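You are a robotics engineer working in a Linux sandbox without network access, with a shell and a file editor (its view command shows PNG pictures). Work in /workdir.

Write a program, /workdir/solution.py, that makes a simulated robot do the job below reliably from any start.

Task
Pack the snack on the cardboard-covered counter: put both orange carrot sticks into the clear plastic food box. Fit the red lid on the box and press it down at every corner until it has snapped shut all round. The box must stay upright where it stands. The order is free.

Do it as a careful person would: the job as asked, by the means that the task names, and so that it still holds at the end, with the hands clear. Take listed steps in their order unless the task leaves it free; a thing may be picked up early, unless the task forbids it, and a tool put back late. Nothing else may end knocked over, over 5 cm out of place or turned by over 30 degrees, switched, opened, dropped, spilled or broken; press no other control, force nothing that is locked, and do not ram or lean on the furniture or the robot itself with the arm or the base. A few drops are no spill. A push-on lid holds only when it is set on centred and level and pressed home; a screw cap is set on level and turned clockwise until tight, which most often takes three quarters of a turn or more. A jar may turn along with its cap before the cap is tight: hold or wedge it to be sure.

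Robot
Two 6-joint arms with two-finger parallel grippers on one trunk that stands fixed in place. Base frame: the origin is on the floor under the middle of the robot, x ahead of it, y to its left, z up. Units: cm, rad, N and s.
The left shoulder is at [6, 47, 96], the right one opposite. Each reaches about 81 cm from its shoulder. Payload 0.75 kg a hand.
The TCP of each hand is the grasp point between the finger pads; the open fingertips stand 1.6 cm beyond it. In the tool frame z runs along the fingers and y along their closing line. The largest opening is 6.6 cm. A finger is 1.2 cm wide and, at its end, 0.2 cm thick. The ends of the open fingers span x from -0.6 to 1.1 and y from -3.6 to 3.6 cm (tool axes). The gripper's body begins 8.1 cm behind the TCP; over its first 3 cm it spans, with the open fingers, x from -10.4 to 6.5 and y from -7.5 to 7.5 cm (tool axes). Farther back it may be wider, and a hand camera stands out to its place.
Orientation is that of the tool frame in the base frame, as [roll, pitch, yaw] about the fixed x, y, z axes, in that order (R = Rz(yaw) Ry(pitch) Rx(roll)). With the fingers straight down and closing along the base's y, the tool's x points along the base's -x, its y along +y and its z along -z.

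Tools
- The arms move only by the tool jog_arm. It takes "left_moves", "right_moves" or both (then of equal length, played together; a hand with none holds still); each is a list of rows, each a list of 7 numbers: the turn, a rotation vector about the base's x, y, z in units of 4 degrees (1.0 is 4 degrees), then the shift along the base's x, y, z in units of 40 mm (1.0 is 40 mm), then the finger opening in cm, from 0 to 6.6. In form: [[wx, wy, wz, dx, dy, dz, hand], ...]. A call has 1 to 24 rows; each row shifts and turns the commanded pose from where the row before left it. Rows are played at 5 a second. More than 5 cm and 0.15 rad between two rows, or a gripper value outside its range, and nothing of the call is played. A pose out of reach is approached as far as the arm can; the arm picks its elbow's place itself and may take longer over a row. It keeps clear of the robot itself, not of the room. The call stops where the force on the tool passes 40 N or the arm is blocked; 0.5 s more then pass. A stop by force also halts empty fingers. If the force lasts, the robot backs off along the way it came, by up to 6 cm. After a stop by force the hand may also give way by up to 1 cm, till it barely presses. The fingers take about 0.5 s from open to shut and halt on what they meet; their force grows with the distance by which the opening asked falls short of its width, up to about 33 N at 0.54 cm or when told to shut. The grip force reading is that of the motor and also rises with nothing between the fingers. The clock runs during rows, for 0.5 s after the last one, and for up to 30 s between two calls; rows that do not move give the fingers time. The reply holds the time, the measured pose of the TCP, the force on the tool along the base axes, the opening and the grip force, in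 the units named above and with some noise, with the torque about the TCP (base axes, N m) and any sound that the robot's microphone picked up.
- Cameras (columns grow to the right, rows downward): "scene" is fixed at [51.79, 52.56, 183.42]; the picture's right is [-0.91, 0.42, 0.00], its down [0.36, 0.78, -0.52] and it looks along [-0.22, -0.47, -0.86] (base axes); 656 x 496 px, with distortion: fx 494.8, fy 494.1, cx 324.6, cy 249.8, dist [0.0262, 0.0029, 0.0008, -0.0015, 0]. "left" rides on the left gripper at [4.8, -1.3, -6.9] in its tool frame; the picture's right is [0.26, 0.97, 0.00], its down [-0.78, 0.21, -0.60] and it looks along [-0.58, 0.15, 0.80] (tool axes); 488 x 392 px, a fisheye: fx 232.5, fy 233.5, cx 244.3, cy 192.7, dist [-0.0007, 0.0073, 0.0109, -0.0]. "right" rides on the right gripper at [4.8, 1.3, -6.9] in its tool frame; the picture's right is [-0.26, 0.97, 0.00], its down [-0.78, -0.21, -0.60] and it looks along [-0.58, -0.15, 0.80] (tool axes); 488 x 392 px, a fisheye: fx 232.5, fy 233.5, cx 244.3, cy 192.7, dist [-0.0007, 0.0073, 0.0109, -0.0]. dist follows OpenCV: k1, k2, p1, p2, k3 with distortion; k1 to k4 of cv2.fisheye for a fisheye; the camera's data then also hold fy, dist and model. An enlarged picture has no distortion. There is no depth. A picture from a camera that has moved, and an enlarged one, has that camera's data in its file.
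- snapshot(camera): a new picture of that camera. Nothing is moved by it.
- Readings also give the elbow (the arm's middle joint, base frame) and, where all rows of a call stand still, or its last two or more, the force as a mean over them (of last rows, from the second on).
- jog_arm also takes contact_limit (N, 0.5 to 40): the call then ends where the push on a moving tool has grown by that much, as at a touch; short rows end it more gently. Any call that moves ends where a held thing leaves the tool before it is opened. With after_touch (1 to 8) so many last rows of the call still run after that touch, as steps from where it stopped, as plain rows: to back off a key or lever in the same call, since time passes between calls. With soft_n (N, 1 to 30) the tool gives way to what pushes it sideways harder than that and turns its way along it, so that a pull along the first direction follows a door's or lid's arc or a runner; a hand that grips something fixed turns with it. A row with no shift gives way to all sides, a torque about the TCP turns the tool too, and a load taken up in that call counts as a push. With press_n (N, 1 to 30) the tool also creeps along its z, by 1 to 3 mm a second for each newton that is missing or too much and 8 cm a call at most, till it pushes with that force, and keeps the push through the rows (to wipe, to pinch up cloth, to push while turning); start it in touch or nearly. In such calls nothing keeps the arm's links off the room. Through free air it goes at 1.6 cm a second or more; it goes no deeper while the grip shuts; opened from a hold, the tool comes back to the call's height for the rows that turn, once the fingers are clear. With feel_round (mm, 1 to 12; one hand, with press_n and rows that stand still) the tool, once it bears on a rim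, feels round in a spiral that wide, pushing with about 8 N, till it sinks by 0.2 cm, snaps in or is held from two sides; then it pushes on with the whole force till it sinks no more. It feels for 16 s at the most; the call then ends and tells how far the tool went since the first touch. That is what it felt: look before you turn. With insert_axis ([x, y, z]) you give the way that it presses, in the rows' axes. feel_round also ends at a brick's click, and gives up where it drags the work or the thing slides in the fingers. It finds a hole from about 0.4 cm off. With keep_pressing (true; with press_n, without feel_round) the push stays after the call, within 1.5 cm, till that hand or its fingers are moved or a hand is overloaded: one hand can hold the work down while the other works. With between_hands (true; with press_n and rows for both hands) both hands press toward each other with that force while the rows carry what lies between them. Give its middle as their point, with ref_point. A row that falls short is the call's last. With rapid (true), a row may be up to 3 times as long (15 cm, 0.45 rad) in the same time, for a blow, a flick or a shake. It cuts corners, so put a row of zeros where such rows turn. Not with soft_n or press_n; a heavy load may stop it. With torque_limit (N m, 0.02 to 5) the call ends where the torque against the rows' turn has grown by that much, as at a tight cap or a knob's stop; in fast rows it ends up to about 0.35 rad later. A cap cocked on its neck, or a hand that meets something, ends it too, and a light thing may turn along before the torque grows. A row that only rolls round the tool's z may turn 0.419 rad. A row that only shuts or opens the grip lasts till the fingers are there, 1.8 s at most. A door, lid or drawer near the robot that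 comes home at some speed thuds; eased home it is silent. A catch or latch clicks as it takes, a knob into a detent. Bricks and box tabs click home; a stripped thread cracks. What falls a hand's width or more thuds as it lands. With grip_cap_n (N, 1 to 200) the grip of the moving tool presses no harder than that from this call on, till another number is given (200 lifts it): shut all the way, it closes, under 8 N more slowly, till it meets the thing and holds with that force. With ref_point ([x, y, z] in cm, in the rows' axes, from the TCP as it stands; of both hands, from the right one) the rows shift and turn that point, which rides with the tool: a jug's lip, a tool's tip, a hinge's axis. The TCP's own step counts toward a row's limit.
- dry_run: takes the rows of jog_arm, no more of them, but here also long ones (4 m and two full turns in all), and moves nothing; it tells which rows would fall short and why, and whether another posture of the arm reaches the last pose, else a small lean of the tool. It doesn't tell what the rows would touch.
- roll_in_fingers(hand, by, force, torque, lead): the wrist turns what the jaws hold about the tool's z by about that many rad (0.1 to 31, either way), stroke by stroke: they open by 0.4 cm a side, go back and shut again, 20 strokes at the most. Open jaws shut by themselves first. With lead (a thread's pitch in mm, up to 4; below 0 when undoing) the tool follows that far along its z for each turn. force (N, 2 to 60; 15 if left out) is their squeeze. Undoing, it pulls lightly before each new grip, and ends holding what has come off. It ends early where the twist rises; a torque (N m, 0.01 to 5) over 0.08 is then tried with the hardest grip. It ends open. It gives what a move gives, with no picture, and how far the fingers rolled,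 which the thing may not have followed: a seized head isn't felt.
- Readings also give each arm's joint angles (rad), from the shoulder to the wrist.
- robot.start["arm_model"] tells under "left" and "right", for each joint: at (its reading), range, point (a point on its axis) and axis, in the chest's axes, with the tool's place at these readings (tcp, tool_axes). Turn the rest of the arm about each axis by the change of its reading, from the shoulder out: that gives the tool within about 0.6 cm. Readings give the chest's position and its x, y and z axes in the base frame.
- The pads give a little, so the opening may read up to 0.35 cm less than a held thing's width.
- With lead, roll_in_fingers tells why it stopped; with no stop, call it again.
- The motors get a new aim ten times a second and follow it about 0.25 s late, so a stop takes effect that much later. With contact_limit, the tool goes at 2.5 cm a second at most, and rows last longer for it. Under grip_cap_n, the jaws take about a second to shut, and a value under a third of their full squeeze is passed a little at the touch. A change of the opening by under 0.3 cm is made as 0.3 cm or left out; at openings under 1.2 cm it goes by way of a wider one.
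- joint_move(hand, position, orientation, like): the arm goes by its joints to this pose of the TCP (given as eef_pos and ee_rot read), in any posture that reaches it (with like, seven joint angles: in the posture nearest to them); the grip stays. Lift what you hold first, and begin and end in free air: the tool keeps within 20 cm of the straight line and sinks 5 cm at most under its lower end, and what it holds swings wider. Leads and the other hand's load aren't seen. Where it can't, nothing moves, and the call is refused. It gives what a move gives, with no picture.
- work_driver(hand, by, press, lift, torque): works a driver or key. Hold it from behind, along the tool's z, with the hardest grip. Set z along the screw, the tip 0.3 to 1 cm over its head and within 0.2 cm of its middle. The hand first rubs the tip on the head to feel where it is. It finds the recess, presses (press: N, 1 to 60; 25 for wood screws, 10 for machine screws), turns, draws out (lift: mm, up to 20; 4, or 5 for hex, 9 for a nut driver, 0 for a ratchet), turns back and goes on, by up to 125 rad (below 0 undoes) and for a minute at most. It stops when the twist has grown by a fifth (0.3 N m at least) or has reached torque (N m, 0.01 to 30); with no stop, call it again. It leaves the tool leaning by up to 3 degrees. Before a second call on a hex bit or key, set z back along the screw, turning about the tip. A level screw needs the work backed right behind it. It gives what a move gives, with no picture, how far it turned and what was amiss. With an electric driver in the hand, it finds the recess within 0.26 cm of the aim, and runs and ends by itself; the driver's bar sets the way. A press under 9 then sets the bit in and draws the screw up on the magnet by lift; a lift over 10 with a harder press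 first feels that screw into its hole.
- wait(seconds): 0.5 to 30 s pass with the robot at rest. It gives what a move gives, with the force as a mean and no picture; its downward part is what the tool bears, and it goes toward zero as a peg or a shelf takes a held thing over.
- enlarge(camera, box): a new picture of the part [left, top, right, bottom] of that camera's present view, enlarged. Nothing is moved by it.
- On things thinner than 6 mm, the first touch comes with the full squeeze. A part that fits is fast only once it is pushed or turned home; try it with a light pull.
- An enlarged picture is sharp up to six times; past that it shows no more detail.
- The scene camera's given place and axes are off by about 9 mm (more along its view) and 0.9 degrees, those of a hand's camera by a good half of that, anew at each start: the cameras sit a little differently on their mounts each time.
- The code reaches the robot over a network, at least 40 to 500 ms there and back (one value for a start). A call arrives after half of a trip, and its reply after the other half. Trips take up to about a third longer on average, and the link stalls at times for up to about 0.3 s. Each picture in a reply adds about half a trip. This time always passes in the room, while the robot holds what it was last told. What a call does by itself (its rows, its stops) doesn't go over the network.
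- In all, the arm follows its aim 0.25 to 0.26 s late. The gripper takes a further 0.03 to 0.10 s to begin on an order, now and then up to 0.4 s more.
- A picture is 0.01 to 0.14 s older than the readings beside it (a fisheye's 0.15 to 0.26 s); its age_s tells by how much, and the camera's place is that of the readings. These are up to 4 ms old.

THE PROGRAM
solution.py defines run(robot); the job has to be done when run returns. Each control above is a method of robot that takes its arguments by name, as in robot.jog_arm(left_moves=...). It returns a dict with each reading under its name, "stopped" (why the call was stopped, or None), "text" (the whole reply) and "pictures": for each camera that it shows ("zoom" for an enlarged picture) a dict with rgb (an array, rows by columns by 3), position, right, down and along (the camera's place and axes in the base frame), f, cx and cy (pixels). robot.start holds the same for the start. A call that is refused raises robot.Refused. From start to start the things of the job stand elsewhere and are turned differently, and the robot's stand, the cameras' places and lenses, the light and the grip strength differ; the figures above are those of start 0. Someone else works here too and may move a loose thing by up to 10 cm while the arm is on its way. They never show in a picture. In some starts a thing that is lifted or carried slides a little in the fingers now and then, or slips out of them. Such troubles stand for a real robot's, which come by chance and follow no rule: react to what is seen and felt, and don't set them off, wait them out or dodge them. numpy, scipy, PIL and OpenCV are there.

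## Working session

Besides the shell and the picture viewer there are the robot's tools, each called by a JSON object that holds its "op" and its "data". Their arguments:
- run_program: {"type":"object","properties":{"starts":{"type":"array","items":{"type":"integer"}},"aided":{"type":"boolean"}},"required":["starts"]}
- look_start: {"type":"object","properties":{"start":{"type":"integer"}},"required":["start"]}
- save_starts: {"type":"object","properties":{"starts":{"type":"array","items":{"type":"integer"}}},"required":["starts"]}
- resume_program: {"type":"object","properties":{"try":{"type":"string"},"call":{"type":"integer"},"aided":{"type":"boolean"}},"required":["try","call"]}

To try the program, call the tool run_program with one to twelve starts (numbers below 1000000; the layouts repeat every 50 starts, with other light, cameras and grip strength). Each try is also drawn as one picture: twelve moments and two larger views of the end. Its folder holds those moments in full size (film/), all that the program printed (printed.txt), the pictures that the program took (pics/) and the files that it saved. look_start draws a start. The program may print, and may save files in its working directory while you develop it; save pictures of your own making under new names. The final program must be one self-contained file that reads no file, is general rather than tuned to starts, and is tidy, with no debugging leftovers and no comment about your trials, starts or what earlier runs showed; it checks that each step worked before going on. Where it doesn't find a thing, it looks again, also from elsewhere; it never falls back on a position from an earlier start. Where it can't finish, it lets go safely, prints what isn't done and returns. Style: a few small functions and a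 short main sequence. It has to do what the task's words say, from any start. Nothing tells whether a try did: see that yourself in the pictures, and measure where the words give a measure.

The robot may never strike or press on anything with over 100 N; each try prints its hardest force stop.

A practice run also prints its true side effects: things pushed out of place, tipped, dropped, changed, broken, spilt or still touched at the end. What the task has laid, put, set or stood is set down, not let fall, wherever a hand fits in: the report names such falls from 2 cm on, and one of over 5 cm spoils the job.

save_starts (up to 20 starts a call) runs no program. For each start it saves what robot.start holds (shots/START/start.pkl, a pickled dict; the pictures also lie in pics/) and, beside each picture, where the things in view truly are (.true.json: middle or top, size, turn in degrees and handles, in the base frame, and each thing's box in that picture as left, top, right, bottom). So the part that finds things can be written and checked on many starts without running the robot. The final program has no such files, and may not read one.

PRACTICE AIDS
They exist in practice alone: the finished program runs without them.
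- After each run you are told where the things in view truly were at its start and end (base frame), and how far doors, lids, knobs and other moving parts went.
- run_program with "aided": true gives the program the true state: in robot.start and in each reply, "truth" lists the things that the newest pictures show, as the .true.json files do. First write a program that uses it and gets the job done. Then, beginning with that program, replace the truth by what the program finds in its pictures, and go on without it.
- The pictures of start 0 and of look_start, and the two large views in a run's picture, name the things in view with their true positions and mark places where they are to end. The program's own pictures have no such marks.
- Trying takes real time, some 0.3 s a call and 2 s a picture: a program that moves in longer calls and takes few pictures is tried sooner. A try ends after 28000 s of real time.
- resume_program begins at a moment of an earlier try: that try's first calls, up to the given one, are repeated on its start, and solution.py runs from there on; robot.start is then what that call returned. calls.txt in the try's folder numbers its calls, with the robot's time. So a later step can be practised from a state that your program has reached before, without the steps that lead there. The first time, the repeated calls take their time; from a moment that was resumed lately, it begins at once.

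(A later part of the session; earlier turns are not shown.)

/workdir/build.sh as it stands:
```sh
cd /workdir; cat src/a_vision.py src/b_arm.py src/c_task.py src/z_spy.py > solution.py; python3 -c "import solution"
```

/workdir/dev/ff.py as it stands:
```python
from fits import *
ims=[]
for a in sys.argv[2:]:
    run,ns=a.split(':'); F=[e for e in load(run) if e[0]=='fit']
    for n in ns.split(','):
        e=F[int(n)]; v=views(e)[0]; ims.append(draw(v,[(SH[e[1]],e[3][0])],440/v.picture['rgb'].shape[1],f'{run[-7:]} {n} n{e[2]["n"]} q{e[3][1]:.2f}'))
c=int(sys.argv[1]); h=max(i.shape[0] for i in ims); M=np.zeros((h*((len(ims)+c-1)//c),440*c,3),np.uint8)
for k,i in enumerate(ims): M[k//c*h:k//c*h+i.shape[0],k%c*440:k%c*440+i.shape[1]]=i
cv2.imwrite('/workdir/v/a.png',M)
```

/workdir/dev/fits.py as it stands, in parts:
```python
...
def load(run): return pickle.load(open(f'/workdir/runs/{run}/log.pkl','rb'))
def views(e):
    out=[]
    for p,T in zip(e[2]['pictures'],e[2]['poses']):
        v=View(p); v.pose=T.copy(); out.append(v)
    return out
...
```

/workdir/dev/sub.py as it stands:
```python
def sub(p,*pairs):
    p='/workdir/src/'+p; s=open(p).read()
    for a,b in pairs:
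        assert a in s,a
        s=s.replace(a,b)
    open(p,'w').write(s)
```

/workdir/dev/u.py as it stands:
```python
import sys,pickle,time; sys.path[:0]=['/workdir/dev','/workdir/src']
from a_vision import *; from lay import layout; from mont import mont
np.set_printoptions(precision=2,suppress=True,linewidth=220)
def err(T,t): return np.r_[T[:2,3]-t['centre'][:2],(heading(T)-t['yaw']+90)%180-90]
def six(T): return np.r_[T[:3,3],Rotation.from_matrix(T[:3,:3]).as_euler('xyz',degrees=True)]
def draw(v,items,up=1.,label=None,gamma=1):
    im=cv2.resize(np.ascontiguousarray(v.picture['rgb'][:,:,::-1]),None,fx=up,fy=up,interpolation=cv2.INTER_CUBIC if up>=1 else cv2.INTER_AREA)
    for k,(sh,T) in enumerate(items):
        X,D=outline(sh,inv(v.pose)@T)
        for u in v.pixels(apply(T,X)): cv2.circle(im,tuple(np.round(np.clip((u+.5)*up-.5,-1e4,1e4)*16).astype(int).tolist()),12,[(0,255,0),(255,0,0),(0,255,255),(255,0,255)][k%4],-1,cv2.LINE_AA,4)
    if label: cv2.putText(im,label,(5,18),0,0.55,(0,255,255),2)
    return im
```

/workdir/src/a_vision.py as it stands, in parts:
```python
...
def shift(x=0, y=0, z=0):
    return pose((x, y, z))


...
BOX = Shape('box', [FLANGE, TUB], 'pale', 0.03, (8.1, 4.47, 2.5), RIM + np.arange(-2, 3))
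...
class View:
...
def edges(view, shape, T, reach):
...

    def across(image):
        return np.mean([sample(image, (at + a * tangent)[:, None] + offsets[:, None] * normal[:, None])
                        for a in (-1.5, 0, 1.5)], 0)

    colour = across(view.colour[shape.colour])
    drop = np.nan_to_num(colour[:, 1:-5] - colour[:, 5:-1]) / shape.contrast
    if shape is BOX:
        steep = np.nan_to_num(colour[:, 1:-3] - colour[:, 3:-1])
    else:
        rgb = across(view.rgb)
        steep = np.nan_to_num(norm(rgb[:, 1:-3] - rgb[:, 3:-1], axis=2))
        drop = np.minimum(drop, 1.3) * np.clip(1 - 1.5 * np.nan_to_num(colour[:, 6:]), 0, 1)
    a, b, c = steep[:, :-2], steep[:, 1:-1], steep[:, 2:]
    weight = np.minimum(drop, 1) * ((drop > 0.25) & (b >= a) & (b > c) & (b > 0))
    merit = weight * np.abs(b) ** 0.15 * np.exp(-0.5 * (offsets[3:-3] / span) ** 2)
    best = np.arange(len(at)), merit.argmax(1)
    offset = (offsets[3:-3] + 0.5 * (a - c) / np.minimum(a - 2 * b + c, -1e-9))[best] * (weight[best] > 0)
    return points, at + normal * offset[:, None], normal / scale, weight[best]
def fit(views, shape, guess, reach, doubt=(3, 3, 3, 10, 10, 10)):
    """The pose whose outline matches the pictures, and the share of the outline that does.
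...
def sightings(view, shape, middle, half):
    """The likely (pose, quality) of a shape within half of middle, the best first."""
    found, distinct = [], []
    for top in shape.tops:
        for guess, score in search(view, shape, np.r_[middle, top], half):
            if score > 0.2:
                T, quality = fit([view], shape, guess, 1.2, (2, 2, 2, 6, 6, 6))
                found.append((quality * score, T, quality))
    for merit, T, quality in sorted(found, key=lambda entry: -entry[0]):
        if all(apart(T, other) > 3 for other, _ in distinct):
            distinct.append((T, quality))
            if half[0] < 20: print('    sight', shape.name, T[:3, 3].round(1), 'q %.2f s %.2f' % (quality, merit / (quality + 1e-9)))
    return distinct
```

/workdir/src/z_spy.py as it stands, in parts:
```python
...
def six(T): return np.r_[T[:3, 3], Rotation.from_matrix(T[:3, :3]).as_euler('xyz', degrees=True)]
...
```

```bash
cd /workdir/dev; python3 ff.py 3 017_start10:58,101 017_start2:53,126,83 017_start4:76
```

```text
(no output)
```

View /workdir/v/a.png

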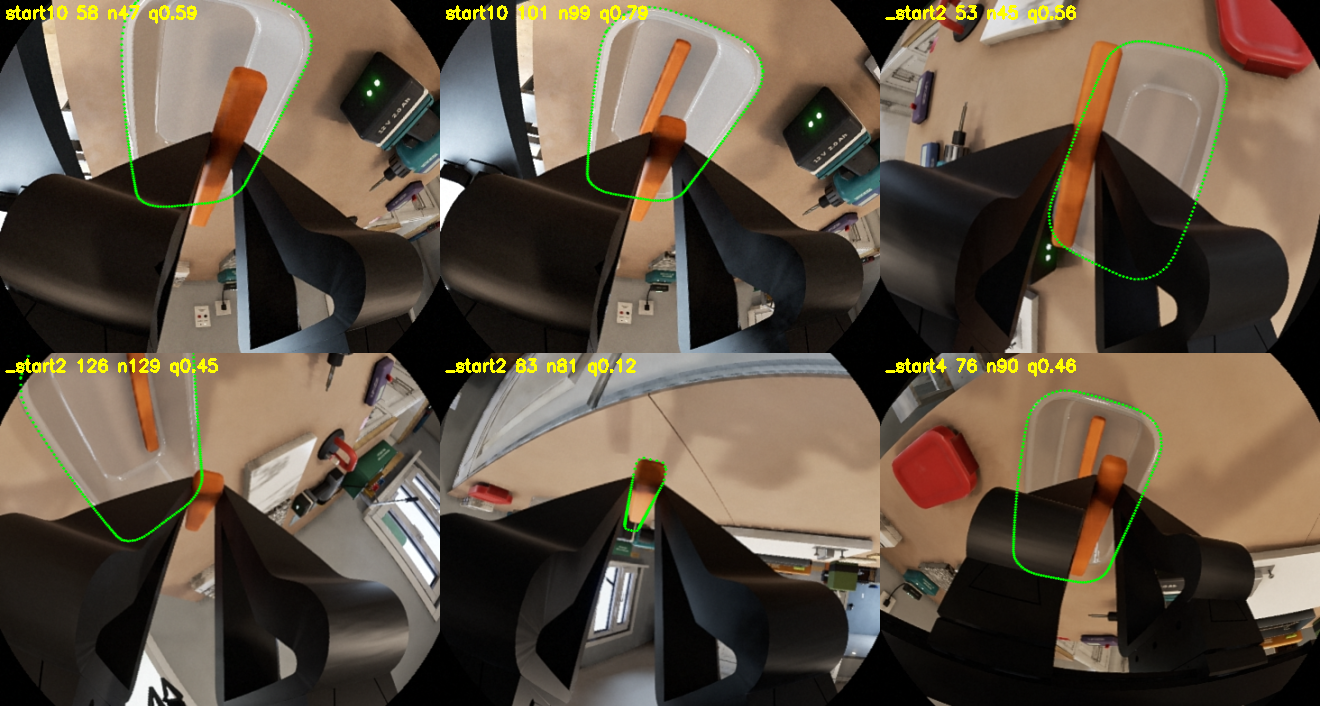

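```bash
cd /workdir/dev; python3 - <<'E'
from sub import sub
sub('a_vision.py',("""        steep = np.nan_to_num(colour[:, 1:-3] - colour[:, 3:-1])
""","""        steep = np.nan_to_num(colour[:, 1:-3] - colour[:, 3:-1])
        drop = drop * ~(across(view.colour['red']) > 0.5).any(1, keepdims=True)
"""),("RIM + np.arange(-2, 3))","RIM + np.array([0, 1, -1, 2, -2]))"),
("""                found.append((quality * score, T, quality))
""","""                found.append((quality * score, T, quality))
        if any(quality > 0.72 for *_, quality in found):
            break
"""))
E
cat > t21.py <<'E'
from fits import *
for s in (10,2,20,4):
    F=[e for e in load(f'017_start{s}') if e[0]=='fit' and e[1]=='red' and np.abs(e[2]['guess'][:3,3]).max()<10]
    for e in F[:10]:
        v=views(e); b=[t for t in e[2]['truth'] if t['name']=='food box'][0]
        T,q=fit(v,BOX,np.eye(4),.6,(.3,.3,.02,.1,.1,1)); q2=[fit(v,BOX,shift(*d),.6,(.3,.3,.02,.1,.1,1))[1] for d in ((2,0),(0,2),(-2,0),(0,-2))]
        print(s,'h%.1f'%e[3][0][2,3],six(T)[[0,1,5]],'%.2f'%q,b['centre'][:2],b['yaw'],np.array(q2))
E
python3 t21.py
```

```text
10 h4.9 [0.01 0.03 0.38] 0.43 [41.0, -3.7] -88.0 [0.14 0.17 0.12 0.2 ]
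10 h4.7 [0.01 0.03 0.34] 0.44 [41.0, -3.7] -88.0 [0.1  0.17 0.1  0.19]
10 h3.3 [0.02 0.01 0.02] 0.30 [41.0, -3.7] -88.0 [0.08 0.09 0.12 0.14]
10 h2.1 [ 0.03  0.01 -0.04] 0.21 [41.0, -3.7] -88.0 [0.02 0.08 0.12 0.1 ]
10 h1.8 [ 0.04 -0.01 -0.88] 0.16 [40.8, -3.6] -90.0 [0.   0.12 0.1  0.13]
10 h1.4 [ 0.01  0.34 -0.89] 0.43 [41.4, -3.7] -89.0 [0.   0.11 0.26 0.16]
10 h4.9 [-0.01  0.06  0.19] 0.42 [41.4, -3.7] -89.0 [0.09 0.15 0.12 0.18]
10 h4.5 [-0.01  0.07  0.33] 0.42 [41.4, -3.7] -89.0 [0.13 0.15 0.14 0.2 ]
10 h2.9 [-0.01  0.03 -0.35] 0.30 [41.4, -3.7] -89.0 [0.1  0.07 0.12 0.13]
10 h2.3 [-0.01  0.08 -0.17] 0.24 [41.4, -3.7] -89.0 [0.08 0.07 0.14 0.15]
2 h4.3 [-0.02 -0.02  0.53] 0.58 [46.6, -7.2] 84.0 [0.2  0.11 0.31 0.18]
2 h4.5 [-0.02 -0.04  0.42] 0.46 [46.6, -7.2] 84.0 [0.21 0.11 0.2  0.16]
2 h2.9 [ 0.01 -0.04  0.07] 0.32 [46.6, -7.2] 84.0 [0.1  0.09 0.17 0.16]
2 h3.1 [ 0.01 -0.02  0.35] 0.34 [46.6, -7.3] 84.0 [0.12 0.1  0.2  0.16]
2 h2.3 [ 0.12  0.05 -0.2 ] 0.27 [46.6, -7.3] 83.0 [0.13 0.11 0.19 0.16]
2 h2.3 [ 0.04  0.06 -1.03] 0.23 [46.7, -7.3] 84.0 [0.12 0.08 0.15 0.11]
2 h3.9 [-0.01  0.01  0.33] 0.49 [47.0, -7.0] 84.0 [0.18 0.12 0.23 0.16]
2 h4.2 [-0.01  0.    0.44] 0.45 [47.0, -7.0] 84.0 [0.14 0.13 0.23 0.21]
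2 h2.9 [-0.04 -0.02 -0.25] 0.30 [47.0, -7.0] 84.0 [0.12 0.12 0.2  0.16]
2 h3.7 [-0.02  0.01  0.33] 0.41 [47.0, -7.0] 84.0 [0.14 0.13 0.21 0.18]
20 h4.7 [-0.01  0.   -0.25] 0.65 [45.1, 4.3] -122.0 [0.33 0.22 0.37 0.26]
20 h4.6 [-0.01 -0.   -0.21] 0.66 [45.1, 4.3] -122.0 [0.36 0.23 0.36 0.21]
20 h3.6 [-0.02  0.01 -0.04] 0.58 [45.2, 4.3] -122.0 [0.32 0.18 0.33 0.21]
20 h3.4 [-0.03  0.01 -0.07] 0.56 [45.2, 4.3] -122.0 [0.33 0.18 0.36 0.2 ]
20 h2.5 [-0.02 -0.04  0.22] 0.36 [45.1, 4.4] -121.0 [0.17 0.08 0.21 0.2 ]
20 h2.5 [-0.16 -0.02  0.17] 0.36 [45.2, 4.4] -122.0 [0.19 0.06 0.19 0.19]
20 h2.4 [ 0.11  0.11 -0.35] 0.34 [45.1, 4.2] -122.0 [0.17 0.18 0.19 0.21]
20 h2.3 [0.1  0.27 0.44] 0.31 [45.3, 4.2] -121.0 [0.19 0.23 0.2  0.19]
20 h1.6 [ 0.21  0.4  -1.34] 0.28 [45.4, 3.9] -123.0 [0.19 0.22 0.19 0.18]
20 h1.8 [ 0.56 -0.47  0.04] 0.08 [46.1, 2.4] -119.0 [0.12 0.21 0.05 0.08]
4 h6.0 [-0.02  0.03  0.07] 0.70 [41.0, 2.4] 150.0 [0.35 0.25 0.36 0.26]
4 h4.2 [-0.02  0.03  0.08] 0.67 [41.0, 2.4] 150.0 [0.38 0.22 0.36 0.21]
4 h3.1 [-0.02  0.03  0.08] 0.57 [41.0, 2.4] 150.0 [0.34 0.18 0.37 0.18]
4 h2.4 [-0.21 -0.04  1.67] 0.43 [40.8, 2.5] 151.0 [0.23 0.21 0.27 0.17]
4 h2.4 [-0.72  0.13  3.44] 0.44 [40.4, 2.8] 154.0 [0.22 0.19 0.44 0.09]
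4 h2.3 [0.15 0.23 2.85] 0.20 [40.5, 2.9] 154.0 [0.19 0.19 0.26 0.15]
4 h2.3 [-0.42  0.22  2.16] 0.32 [40.7, 2.8] 152.0 [0.21 0.18 0.24 0.07]
4 h2.2 [0.05 0.21 1.16] 0.30 [41.1, 2.7] 151.0 [0.23 0.19 0.2  0.11]
4 h2.2 [0.21 0.31 0.35] 0.30 [41.3, 2.7] 150.0 [0.23 0.19 0.19 0.1 ]
4 h0.9 [ 0.25  0.21 -0.84] 0.27 [41.3, 2.4] 149.0 [0.17 0.17 0.14 0.05]
```

```bash
cd /workdir; ls; ls dev; wc -l src/*.py; cat src/a_vision.py
```

```text
build.sh
dev
pics
runs
shots
solution.py
src
start0
v
B.pkl
a_vision_old.py
b_arm_old.py
calib.py
calls.py
e1.py
e2.py
e3.py
e4.py
e5.py
e6.py
e7.py
e8.py
e9.py
fake.py
ff.py
fits.py
grips.pkl
lay.py
lib0.py
lib1.py
mont.py
o.sh
reach.py
res.py
show.py
sub.py
t1.py
t10.py
t11.py
t12.py
t13.py
t14.py
t15.py
t16.py
t17.py
t18.py
t19.py
t2.py
t20.py
t21.py
t3.py
t4.py
t5.py
t6.py
t7.py
t8.py
t9.py
u.py
vis0.py
zz.py
  278 src/a_vision.py
  273 src/b_arm.py
  267 src/c_task.py
   38 src/z_spy.py
  856 total
"""Pack two carrot sticks into the clear box, set the red lid on it and press it shut.

Poses are 4x4 matrices in the base frame (cm). A thing's frame lies in the middle of its
top, x along its length. Things are found by templates and measured by fitting outlines.
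"""
from collections import namedtuple
from itertools import product

import cv2
import numpy as np
from numpy.linalg import inv, norm
from scipy.optimize import least_squares
from scipy.spatial.transform import Rotation

COUNTER = 91.5  # height of the counter
RIM = COUNTER + 6.1  # top of the box
SEATED = 0.8  # top of the lid above the rim when it sits on the box
TIP = 1.57  # fingertips beyond the TCP
OPEN = 6.6
CELL = 0.2  # grid of the plan views


class Trouble(Exception):
    """A step that did not work."""


# ---------------------------------------------------------------- geometry

def pose(position=(0, 0, 0), rotation=np.eye(3)):
    T = np.eye(4)
    T[:3, :3], T[:3, 3] = rotation, position
    return T


def shift(x=0, y=0, z=0):
    return pose((x, y, z))


def turn(axes, degrees):
    return pose(rotation=Rotation.from_euler(axes, degrees, degrees=True).as_matrix())


def twist(v):
    return pose(v[:3], cv2.Rodrigues(np.array(v[3:], float))[0])


def apply(T, points):
    return points @ T[:3, :3].T + T[:3, 3]


def difference(A, B):
    """Shift and rotation vector that lead from pose A to pose B, in base axes."""
    return np.r_[B[:3, 3] - A[:3, 3], cv2.Rodrigues(B[:3, :3] @ A[:3, :3].T)[0].ravel()]


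def moved(T, v):
    """Pose T shifted and turned about its own origin by v, given in base axes."""
    return pose(T[:3, 3] + v[:3], twist(v)[:3, :3] @ T[:3, :3])


def raised(T, height):
    return shift(z=height) @ T


def apart(A, B):
    """Distance between two poses, seen from above."""
    return norm(A[:2, 3] - B[:2, 3])


def heading(T):
    return np.degrees(np.arctan2(T[1, 0], T[0, 0]))


def slope(T):
    return np.degrees(np.arccos(min(1, T[2, 2])))


def level(T):
    return shift(*T[:3, 3]) @ turn('z', heading(T))


def outside(points, half_length, half_width, radius):
    """Signed distance from a rounded rectangle, seen from above."""
    q = np.abs(points[..., :2]) - [half_length - radius, half_width - radius]
    return norm(np.maximum(q, 0), axis=-1) + np.minimum(q.max(-1), 0) - radius


def ring(half_length, half_width, radius, z):
    a = np.linspace(0, np.pi / 2, 6)
    corner = np.c_[half_length + radius * (np.cos(a) - 1), half_width + radius * (np.sin(a) - 1), 0 * a + z]
    return np.vstack([corner * [x, y, 1] for x in (1, -1) for y in (1, -1)])


def block(xs, ys, zs):
    return np.array(list(product(xs, ys, zs)), float)


# parts: convex point sets; colour: the picture channel that is high inside; tops: heights to try
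Shape = namedtuple('Shape', 'name parts colour contrast size tops')
FLAP = block((8.3, 8.52), (-2.48, 2.48), (-0.66, -2.75))
FINGER = np.vstack([block((0, 0.98), (3.28, 3.33), [TIP]), block((-0.6, 1.68), (3.28, 4.4), [-1.5])])
CAP = np.vstack([ring(8.5 - d, 4.89 - d, 2.98 - d, z) for d, z in ((0.52, 0), (0.21, -0.11), (0, -0.35), (0, -1.8))])
FLANGE = np.vstack([ring(8.1, 4.47, 2.5, 0), ring(8.1, 4.47, 2.5, -0.35)])
TUB = np.vstack([ring(7.72, 4.09, 2.12, -0.35), ring(7.19, 3.56, 2.12, -5.65), ring(6.89, 3.26, 1.82, -6.1)])
STICK = np.vstack([ring(5 - d, 0.585 - d, 0.3 - d, -0.55 + z * s)
                   for d, z in ((0.29, 0.54), (0.09, 0.45), (0, 0.24)) for s in (1, -1)])
LID = Shape('lid', [CAP, FLAP, FLAP * [-1, 1, 1]], 'red', 0.6, (8.5, 4.89, 2.98), [COUNTER + 2.7, RIM + SEATED])
BOX = Shape('box', [FLANGE, TUB], 'pale', 0.03, (8.1, 4.47, 2.5), RIM + np.array([0, 1, -1, 2, -2]))
CARROT = Shape('carrot stick', [STICK], 'orange', 0.3, (5, 0.7, 0.2), [COUNTER + 1.1])
FINGERS = Shape('fingers', [FINGER, FINGER * [1, -1, 1]], 'dark', 0.3, None, None)


# ---------------------------------------------------------------- pictures

class View:
    """A picture with its camera's pose and the colour channels that tell things apart."""

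    def __init__(self, picture, correction=np.eye(4)):
        self.picture, self.correction = picture, correction
        axes = np.c_[picture['right'], picture['down'], picture['along']]
        self.pose = correction @ pose(picture['position'], Rotation.from_matrix(axes).as_matrix())
        self.rgb = cv2.GaussianBlur(picture['rgb'].astype(np.float32), (0, 0), 0.8)
        r, g, b = self.rgb.transpose(2, 0, 1) + 8
        self.colour = dict(pale=b / r, dark=1 - np.tanh((r / 110) ** 2),
                           red=np.tanh((np.minimum(r - 3 * g + 2 * b, 2 * (r - g)) - 8) / r / 0.3),
                           orange=np.clip(np.minimum(0.56 * r - b, 2 * (g - b) - 0.15 * r) / r / 0.2, 0, 1))

    def pixels(self, points):
        x, y, z = apply(inv(self.pose), points).T
        p, k = self.picture, self.picture.get('dist', np.zeros(5))
        if p.get('model') == 'fisheye':
            t = np.arctan2(np.hypot(x, y), z)
            m = t * np.polyval([*k[3::-1], 1], t * t) / (np.hypot(x, y) + 1e-9)
        else:
            z = np.maximum(z, 1e-3)
            m = np.polyval([k[1], k[0], 1], (x * x + y * y) / (z * z)) / z
        return np.c_[p['cx'] + p['f'] * x * m, p['cy'] + p.get('fy', p['f']) * y * m]

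    def scale(self, point):
        """Pixels per cm at that point."""
        return self.picture['f'] / norm(point - self.pose[:3, 3])

    def plan(self, colour, centre, half):
        """A channel laid onto the level plane through centre, and the places of its cells."""
        xs, ys = (c + np.arange(-h, h, CELL) for c, h in zip(centre, half))
        grid = np.stack(np.broadcast_arrays(xs[None], ys[:, None], centre[2]), -1)
        image = cv2.GaussianBlur(self.colour[colour], (0, 0), 0.4 * CELL * self.scale(centre))
        return sample(image, self.pixels(grid.reshape(-1, 3)).reshape(len(ys), -1, 2)), grid


def sample(image, pixels):
    u, v = np.moveaxis(pixels, -1, 0).astype(np.float32)
    return cv2.remap(image, u, v, cv2.INTER_LINEAR, borderValue=(np.nan,) * 3)


def directions(image, floor):
    """Directions of an image's slopes, with and without sign; slopes under floor fade out."""
    dy, dx = np.nan_to_num(np.gradient(image))
    dx, dy = (dx, dy) / np.sqrt(dx * dx + dy * dy + floor * floor)
    return [dx, dy, dx * dx - dy * dy, 2 * dx * dy]


def search(view, shape, centre, half):
    """The best (pose, score) matches of a level shape's border, with its top within half of centre."""
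    below, band = {'pale': (0.15, 0.25), 'red': (0.8, 1.5), 'orange': (0.5, 0.7)}[shape.colour]
    n, headings = 52, np.arange(0, 180, 4)
    image, grid = view.plan(shape.colour, np.subtract(centre, [0, 0, below]), np.add(half, n * CELL))
    layers = directions(image, 0.004) if shape is BOX else [np.nan_to_num(image)]
    cells = CELL * block(range(-n, n + 1), range(-n, n + 1), [0])[:, [1, 0, 2]]
    scores = []
    for angle in headings:
        d = outside(apply(turn('z', -angle), cells), *shape.size).reshape(2 * n + 1, -1)
        inner, outer = (d < 0) & (d > -band), (d > 0) & (d < band)
        if shape is BOX:
            kernels = [k * (inner | outer) / (inner | outer).sum() / 2 for k in directions(-d, 1e-6)]
        else:
            kernels = [inner / inner.sum() - outer / outer.sum()]
        scores.append(sum(cv2.filter2D(a, -1, k) for a, k in zip(layers, kernels))[n:-n, n:-n])
    scores, grid, found = np.array(scores), grid[n:-n, n:-n], []
    for _ in range(4 if shape is CARROT else 2):
        k, j, i = np.unravel_index(scores.argmax(), scores.shape)
        T = shift(*grid[j, i, :2], centre[2]) @ turn('z', headings[k])
        found.append((T, scores[k, j, i]))
        scores[:, outside(apply(inv(T), grid), *((5.5, 1.1, 1) if shape is CARROT else (0.8, 0.8, 0.8))) < 0] = -1
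    return found


def outline(shape, T):
    """Points and directions on the silhouette, in the shape's frame; T is its pose in the camera."""
    def flat(points):
        p = apply(T, points)
        return np.float32(1000 * p[:, :2] / np.maximum(p[:, 2:], 0.5))

    hulls = [part[cv2.convexHull(flat(part), returnPoints=False)[:, 0]] for part in shape.parts]
    points, ways = [], []
    for i, hull in enumerate(hulls):
        sides = np.roll(hull, -1, 0) - hull
        ends = np.r_[0, np.cumsum(norm(sides, axis=1))]
        along = np.arange(0, ends[-1], 0.25)
        k = np.searchsorted(ends, along, 'right') - 1
        d = sides[k] / np.diff(ends)[k, None]
        p = hull[k] + d * (along - ends[k])[:, None]
        covers = [flat(h) for h in hulls[:i] + ([] if shape is BOX else hulls[i + 1:])]
        seen = [all(cv2.pointPolygonTest(c, uv, False) < 0 for c in covers) for uv in flat(p).tolist()]
        points.append(p[seen])
        ways.append(d[seen])
    return np.vstack(points), np.vstack(ways)


def edges(view, shape, T, reach):
    """For each outline point: the picture's edge within reach (cm), its normal and its weight."""
    points, ways = outline(shape, inv(view.pose) @ T)
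    at = view.pixels(apply(T, points))
    tangent = view.pixels(apply(T, points + 0.01 * ways)) - at
    tangent /= norm(tangent, axis=1, keepdims=True) + 1e-12
    normal = tangent[:, ::-1] * [1, -1]
    scale = view.scale(T[:3, 3])
    span = int(max(2, reach * scale))
    offsets = np.arange(-span - 3, span + 4)

    def across(image):
        return np.mean([sample(image, (at + a * tangent)[:, None] + offsets[:, None] * normal[:, None])
                        for a in (-1.5, 0, 1.5)], 0)

    colour = across(view.colour[shape.colour])
    drop = np.nan_to_num(colour[:, 1:-5] - colour[:, 5:-1]) / shape.contrast
    if shape is BOX:
        steep = np.nan_to_num(colour[:, 1:-3] - colour[:, 3:-1])
        drop = drop * ~(across(view.colour['red']) > 0.5).any(1, keepdims=True)
    else:
        rgb = across(view.rgb)
        steep = np.nan_to_num(norm(rgb[:, 1:-3] - rgb[:, 3:-1], axis=2))
        drop = np.minimum(drop, 1.3) * np.clip(1 - 1.5 * np.nan_to_num(colour[:, 6:]), 0, 1)
    a, b, c = steep[:, :-2], steep[:, 1:-1], steep[:, 2:]
    weight = np.minimum(drop, 1) * ((drop > 0.25) & (b >= a) & (b > c) & (b > 0))
    merit = weight * np.abs(b) ** 0.15 * np.exp(-0.5 * (offsets[3:-3] / span) ** 2)
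    best = np.arange(len(at)), merit.argmax(1)
    offset = (offsets[3:-3] + 0.5 * (a - c) / np.minimum(a - 2 * b + c, -1e-9))[best] * (weight[best] > 0)
    return points, at + normal * offset[:, None], normal / scale, weight[best]


def fit(views, shape, guess, reach, doubt=(3, 3, 3, 10, 10, 10)):
    """The pose whose outline matches the pictures, and the share of the outline that does.

    reach: how far off the guess's outline may be (cm); doubt: its spread (cm, degrees).
    """
    def misfit(T):
        return np.concatenate([((view.pixels(apply(T, points)) - at) * normal).sum(1)
                               for view, (points, at, normal, _) in zip(views, found)])

    T, stiffness = guess, 1 / np.r_[doubt[:3], np.radians(doubt[3:])] ** 2
    for span in np.geomspace(reach, 0.12, 9)[np.r_[0, 0, 0:9]]:
        found = [edges(view, shape, T, span) for view in views]
        weight = np.concatenate([f[3] for f in found])
        for tolerance in np.maximum(0.05, span * 0.7 ** np.arange(1, 5)):
            r = misfit(T)
            J = np.array([misfit(T @ twist(d)) - r for d in 1e-4 * np.eye(6)]) / 1e-4
            W = J * weight / (1 + (r / tolerance) ** 2) / 0.1 ** 2
            pull = W @ r + stiffness * difference(np.eye(4), inv(guess) @ T)
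            T = T @ twist(-np.linalg.solve(W @ J.T + np.diag(stiffness), pull))
    return T, np.mean((np.abs(misfit(T)) < 0.1) & (weight > 0))


def sightings(view, shape, middle, half):
    """The likely (pose, quality) of a shape within half of middle, the best first."""
    found, distinct = [], []
    for top in shape.tops:
        for guess, score in search(view, shape, np.r_[middle, top], half):
            if score > 0.2:
                T, quality = fit([view], shape, guess, 1.2, (2, 2, 2, 6, 6, 6))
                found.append((quality * score, T, quality))
        if any(quality > 0.72 for *_, quality in found):
            break
    for merit, T, quality in sorted(found, key=lambda entry: -entry[0]):
        if all(apart(T, other) > 3 for other, _ in distinct):
            distinct.append((T, quality))
            if half[0] < 20: print('    sight', shape.name, T[:3, 3].round(1), 'q %.2f s %.2f' % (quality, merit / (quality + 1e-9)))
    return distinct
```

```bash
cd /workdir; cat src/b_arm.py
```

```text
# ---------------------------------------------------------------- arms

DOWN = turn('y', 180)
JOINTS = [0, 1, 3, 4, 5, 6]  # the reading of the third joint is a placeholder
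LEVER = np.array([1, 1, 1, 8, 8, 8])  # weighs turns against shifts
BODY = np.vstack([block((-3.5, 3.5), np.linspace(-7.5, 7.5, 9), [-8.1]),  # of the gripper, with its cameras
                  block((4, 6.3), (-2.3, 2.3), (-6.3, -8.2)), block((-10.4, -6.5), (-2.5, 2.5), [-8.1])])
HAND = np.vstack([BODY, *(block((-0.38 * s, 1 + 0.26 * s), (-1.2 - 0.32 * s, 1.2 + 0.32 * s), [TIP - s])
                          for s in np.linspace(0, 6.5, 14))])


def lifted(T):
    """The tool's pose, raised if need be until the hand is well above the things."""
    return raised(T, max(0, RIM + 4 - apply(T, HAND)[:, 2].min()))


class Arm:
    """One arm: its kinematics, its moves and the camera on its hand."""

    def __init__(self, robot, side):
        self.robot, self.side = robot, side
        model, chest = robot.start['arm_model'][side], [0, 0, robot.start['chest position'][2]]
        self.zero, self.limits, axes, points = (np.array(model[k])[JOINTS] for k in ('at', 'range', 'axis', 'point'))
        self.axes, self.points = axes / norm(axes, axis=1, keepdims=True), points + chest
        self.home = pose(np.add(model['tcp'], chest), Rotation.from_matrix(np.transpose(model['tool_axes'])).as_matrix())
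        self.limits[[2, 4], 0] = 0.6, 0.05  # keeps elbow and wrist bent
        self.shoulder = self.points[1]
        self.slack = np.array([0.002, 0.012, 0.006, 0.003, 0.003, 0.003])  # by how much each joint trails
        self.way = np.zeros(6)  # in which direction each joint last moved
        self.skew = np.eye(3)  # turns the hand as read into the hand as its camera finds it
        self.grip, self.snapped, self.source = OPEN, False, None
        self.read(robot.start)
        self.mount, self.mount_quality = np.eye(4), 0
        self.calibrate(robot.start['pictures'][side])

    def read(self, reply):
        position, angles = reply[self.side + '_eef_pos'], reply[self.side + '_ee_rot']
        self.reading = pose(position, Rotation.from_euler('xyz', angles).as_matrix())
        self.joints = np.array(reply[self.side + '_joint angles'])[JOINTS]
        self.opening = reply[self.side + '_opening']
        self.snapped |= 'heard: snap' in reply['text']
        return reply

    def skewed(self, T):
        return pose(T[:3, 3], self.skew @ T[:3, :3])

    @property
    def pose(self):
        return self.skewed(self.reading)

    def forward(self, joints):
        """The tool's pose and its Jacobian."""
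        T, axes, points = np.eye(4), [], []
        for axis, point, angle in zip(self.axes, self.points, joints - self.zero):
            axes.append(T[:3, :3] @ axis)
            points.append(apply(T, point))
            R = cv2.Rodrigues(axis * angle)[0]
            T = T @ pose(point - R @ point, R)
        T = T @ self.home
        return T, np.c_[np.cross(axes, T[:3, 3] - points), axes].T

    def solve(self, goal, joints, margin):
        """The joint angles next to the given ones that come nearest to goal, and the miss."""
        goal = pose(goal[:3, 3], self.skew.T @ goal[:3, :3])
        low, high = (self.limits + [margin, -margin]).T
        for _ in range(40):
            T, J = self.forward(joints)
            error, J = difference(T, goal) * LEVER, J * LEVER[:, None]
            for _ in range(2):  # the second time without the joints that run into a limit
                step = np.linalg.solve(J.T @ J + 0.1 * np.eye(6), J.T @ error)
                J = J * ~((joints <= low) & (step < 0) | (joints >= high) & (step > 0))
            joints = np.clip(joints + step / max(1, 4 * np.abs(step).max()), low, high)
            if norm(step) < 1e-4:
                break
        return joints, norm(error)

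    def posture(self, goal, margin=0.15):
        """The usual joint angles for goal, and the miss."""
        found = []
        for roll in (0, 2, -2):
            found.append(self.solve(goal, np.array([self.zero[0], 0, 1.3, 0, 1.3, roll]), margin))
            if found[-1][1] < 0.1:
                break
        return min(found, key=lambda entry: entry[1])

    def reaches(self, *goals):
        return all(self.posture(goal)[1] < 0.1 for goal in goals)

    def stretch(self, goal):
        """Distance from the shoulder to the wrist at that pose."""
        return norm((goal @ shift(z=-20))[:3, 3] - self.shoulder)

    def play(self, steps, **options):
        """Play steps (shift, turn) of the commanded pose, split to fit the limits of a row."""
        rows = []
        for step in steps:
            count = int(max(norm(step[:3]) / 4.8, norm(step[3:]) / 0.145)) + 1
            rows += [[*np.degrees(step[3:]) / 4 / count, *step[:3] / 4 / count, self.grip]] * count
        for i in range(0, len(rows), 24):
            moves = {self.side + '_moves': np.array(rows[i:i + 24]).tolist()}
            stopped = self.read(self.robot.jog_arm(**moves, **options))['stopped']
            if stopped:
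                self.way = np.zeros(6)
                raise Trouble(f'the {self.side} arm was stopped: {stopped}')

    def trace(self, goals, stride):
        """Joint angles and miss at each point of the straight ways through goals."""
        start = self.pose
        path = [self.solve(start, self.joints, -0.5)]
        for goal in goals:
            route = difference(start, goal)
            count = int(max(norm(route[:3]), 25 * norm(route[3:])) / stride) + 1
            for k in range(1, count + 1):
                path.append(self.solve(moved(start, route * k / count), path[-1][0], 0.05))
            start = goal
        return zip(*path)

    def go(self, *goals, stride=3.0):
        """Move straight through goals, leading each joint by its slack; how far each falls short."""
        path, _ = self.trace(goals, stride)
        aims = [path[0] + self.way * self.slack]
        for here, there in zip(path, path[1:]):
            self.way = np.where(np.abs(there - here) > 4e-4, np.sign(there - here), self.way)
            aims += [q + self.way * self.slack for q in ([here, there] if len(aims) == 1 else [there])]
        aims = [self.forward(q)[0] for q in aims]
        self.play([difference(a, b) for a, b in zip(aims, aims[1:])])
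        return (path[-1] - self.solve(self.pose, self.joints, -0.5)[0]) * self.way

    def settle(self, goal, within=0.1, stride=1.2):
        """Go to goal and correct until the readings show it, learning the joints' slack."""
        self.go(goal, stride=stride)
        for _ in range(3):
            if norm(difference(self.pose, goal) * [1, 1, 1, 10, 10, 10]) < within:
                break
            self.slack = np.clip(self.slack + 0.4 * self.go(goal), 0.001, 0.024)

    def travel(self, goal, grip=None):
        """Rise above the things, cross over (by the joints if a straight way fails) and come down on goal."""
        if lifted(self.pose)[2, 3] > self.pose[2, 3] + 0.5:
            self.go(lifted(self.pose))
        self.grip = self.grip if grip is None else grip
        route, last = [lifted(goal)], self.posture(lifted(goal), 0.05)[0]
        path, misses = self.trace(route, 4)
        if max(misses) > 1.5 or np.abs(path[-1] - last).max() > 0.3:
            steps = np.linspace(path[0], last, int(np.abs(last - path[0]).max() / 0.11) + 2)
            route = [lifted(self.skewed(self.forward(q)[0])) for q in steps[1:]]
        self.go(*route, goal, stride=4)

    def fingers(self, opening):
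        self.grip = opening
        self.play([np.zeros(6)] * 3)

    def park(self):
        rest = shift(20, self.shoulder[1], 114) @ turn('y', -15) @ DOWN
        if apart(self.pose, rest) > 4:
            self.travel(rest, OPEN)

    def leaning(self, target, lean, bearing=None):
        """The tool at target, pointing down and away from the shoulder (or along bearing)."""
        x, y, _ = target - self.shoulder
        bearing = np.degrees(np.arctan2(y, x)) if bearing is None else bearing
        return shift(*target) @ turn('ZY', (bearing, -lean)) @ DOWN

    def tipped(self, T, offset):
        """T, tipped outward about its origin until the arm is long enough for T @ offset."""
        axis = np.cross(T[:3, 3] - self.shoulder, [0, 0, 1])
        poses = [moved(T, np.r_[0, 0, 0, angle * axis / norm(axis)]) for angle in np.arange(0, 1.2, 0.04)]
        return next((T for T in poses if self.stretch(T @ offset) < 57.8), poses[-1])

    def face(self, T, distance, grip=None):
        """Go to where the camera sees T's origin past the fingers, with the tool turned much like T."""
        side = np.sign(self.shoulder[1])
        back = pose(-np.array([4.8, -1.3 * side, -6.9]) - distance * np.array([-0.36, 0.1 * side, 0.93]))
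        self.travel(self.tipped(T, back) @ back, grip)

    def calibrate(self, picture):
        """Find how the camera sits on the hand from the open fingers in its picture."""
        tool, quality = fit([View(picture)], FINGERS, self.reading, 1.2, (0.5, 0.5, 0.7, 0.4, 0.4, 0.4))
        if quality >= self.mount_quality:
            self.mount, self.mount_quality = inv(tool) @ self.reading, quality

    def look(self):
        self.read(self.robot.wait(seconds=0.5))
        picture = self.robot.snapshot(camera=self.side)['pictures'][self.side]
        if self.mount_quality < 0.55 and self.opening > OPEN - 0.1:
            self.calibrate(picture)
        return View(picture, self.pose @ self.mount @ inv(self.reading))

    def locate(self, shape, guess, wanted=lambda T: True):
        """Find a thing around guess. As the box stands level, it also shows how the hand is skewed."""
        for T, quality in sightings(self.look(), shape, guess[:2, 3], (13, 13)):
            if quality > 0.4 and wanted(T):
                break
        else:
            raise Trouble(f'the {self.side} camera does not find the {shape.name}')
        T = T if T[:2, 0] @ guess[:2, 0] > 0 else T @ turn('z', 180)
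        if shape is BOX:
            in_hand = inv(self.pose) @ T
            upright = level(guess if abs(difference(T, guess)[5]) < 0.15 else T)
            self.skew = upright[:3, :3] @ T[:3, :3].T @ self.skew
            return self.pose @ in_hand
        return level(T) if shape is CARROT else T

    def examine(self, shape, guess, wanted=lambda T: True):
        """Look at a thing from close by, and again if it was not in the middle of the picture."""
        for _ in range(3):
            self.face(self.leaning(guess[:3, 3], -10), 25, OPEN)
            before, guess = guess, self.locate(shape, guess, wanted)
            if apart(before, guess) < 5:
                break
        return guess

    def close_in(self, shape, T, tools):
        """Go through tool poses given in a thing's frame, measuring the thing anew at each but the last."""
        reach, doubt = 1.5, np.array([1, 1, 1, 3, 3, 3])
        for tool in tools[:-1]:
            self.settle(T @ tool, within=0.3, stride=2)
            T, quality = fit([self.look()], shape, T, reach, doubt)
            print('  close', shape.name, six(T), '%.2f' % quality, tshort(shape.name))
            if quality < 0.3:
                raise Trouble(f'the {shape.name} is no longer where it was')
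            reach, doubt = 0.6, np.array([0.4, 0.4, 0.4, 1.5, 1.5, 1.5])
        self.settle(T @ tools[-1])
        return T

    def measure_held(self, shape, hold):
        """The held thing's pose in the tool's frame; it must still lie much as it was gripped."""
        T, quality = fit([self.look()], shape, self.pose @ inv(hold), 2, (1, 1, 0.5, 8, 8, 8))
        held = inv(self.pose) @ T
        slip = difference(np.eye(4), hold @ held)
        print('  held', shape.name, six(hold @ held), '%.2f' % quality, self.opening, tshort(shape.name))
        if self.opening < 0.6 or quality < 0.25 or norm(slip[:3]) > 2 or norm(slip[4:] if shape is CARROT else slip[3:]) > 0.3:
            raise Trouble(f'the {shape.name} is not held properly')
        return held

    def take(self, shape, T, hold, opening, gaps):
        """Grip a thing and lift it; its pose in the tool's frame."""
        self.travel(T @ hold @ shift(z=-gaps[0]), opening)
        self.close_in(shape, T, [hold @ shift(z=-gap) for gap in gaps])
        self.source = self.pose
        self.fingers(0)
        print('  gripped', self.opening, tshort(shape.name))
        self.go(raised(self.pose, 4), stride=1.5)
        return self.measure_held(shape, hold)

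    def release(self):
        """Open the fingers and draw them back without lifting what lies between them."""
        self.source = None
        self.fingers(3.6)
        self.go(raised(self.pose @ shift(z=-2), -0.4), self.pose @ shift(z=-5), stride=1)

    def put_back(self):
        """Set down what the hand holds where it came from."""
        self.travel(raised(self.source, 2))
        self.go(raised(self.source, 0.1), stride=0.7)
        self.release()

    def watch(self, box):
        """Aim the camera at the box from the side; a function that takes enlarged pictures in the box's frame."""
        self.face(self.leaning(box[:3, 3], 27, -85 * np.sign(self.shoulder[1])), 31, OPEN)
        box = self.locate(BOX, box)
        view = self.look()
        corners = view.pixels(apply(box, block((-10.5, 10.5), (-6.5, 6.5), (-6, 6))))
        frame = np.clip([corners.min(0), corners.max(0)], 0, view.rgb.shape[1::-1]).astype(int).ravel().tolist()

        def zoom(origin):
            picture = self.robot.enlarge(camera=self.side, box=frame)['pictures']['zoom']
            return View(picture, inv(origin) @ view.correction)

        box = fit([zoom(np.eye(4))], BOX, box, 0.6)[0]
        return lambda: zoom(box)
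```

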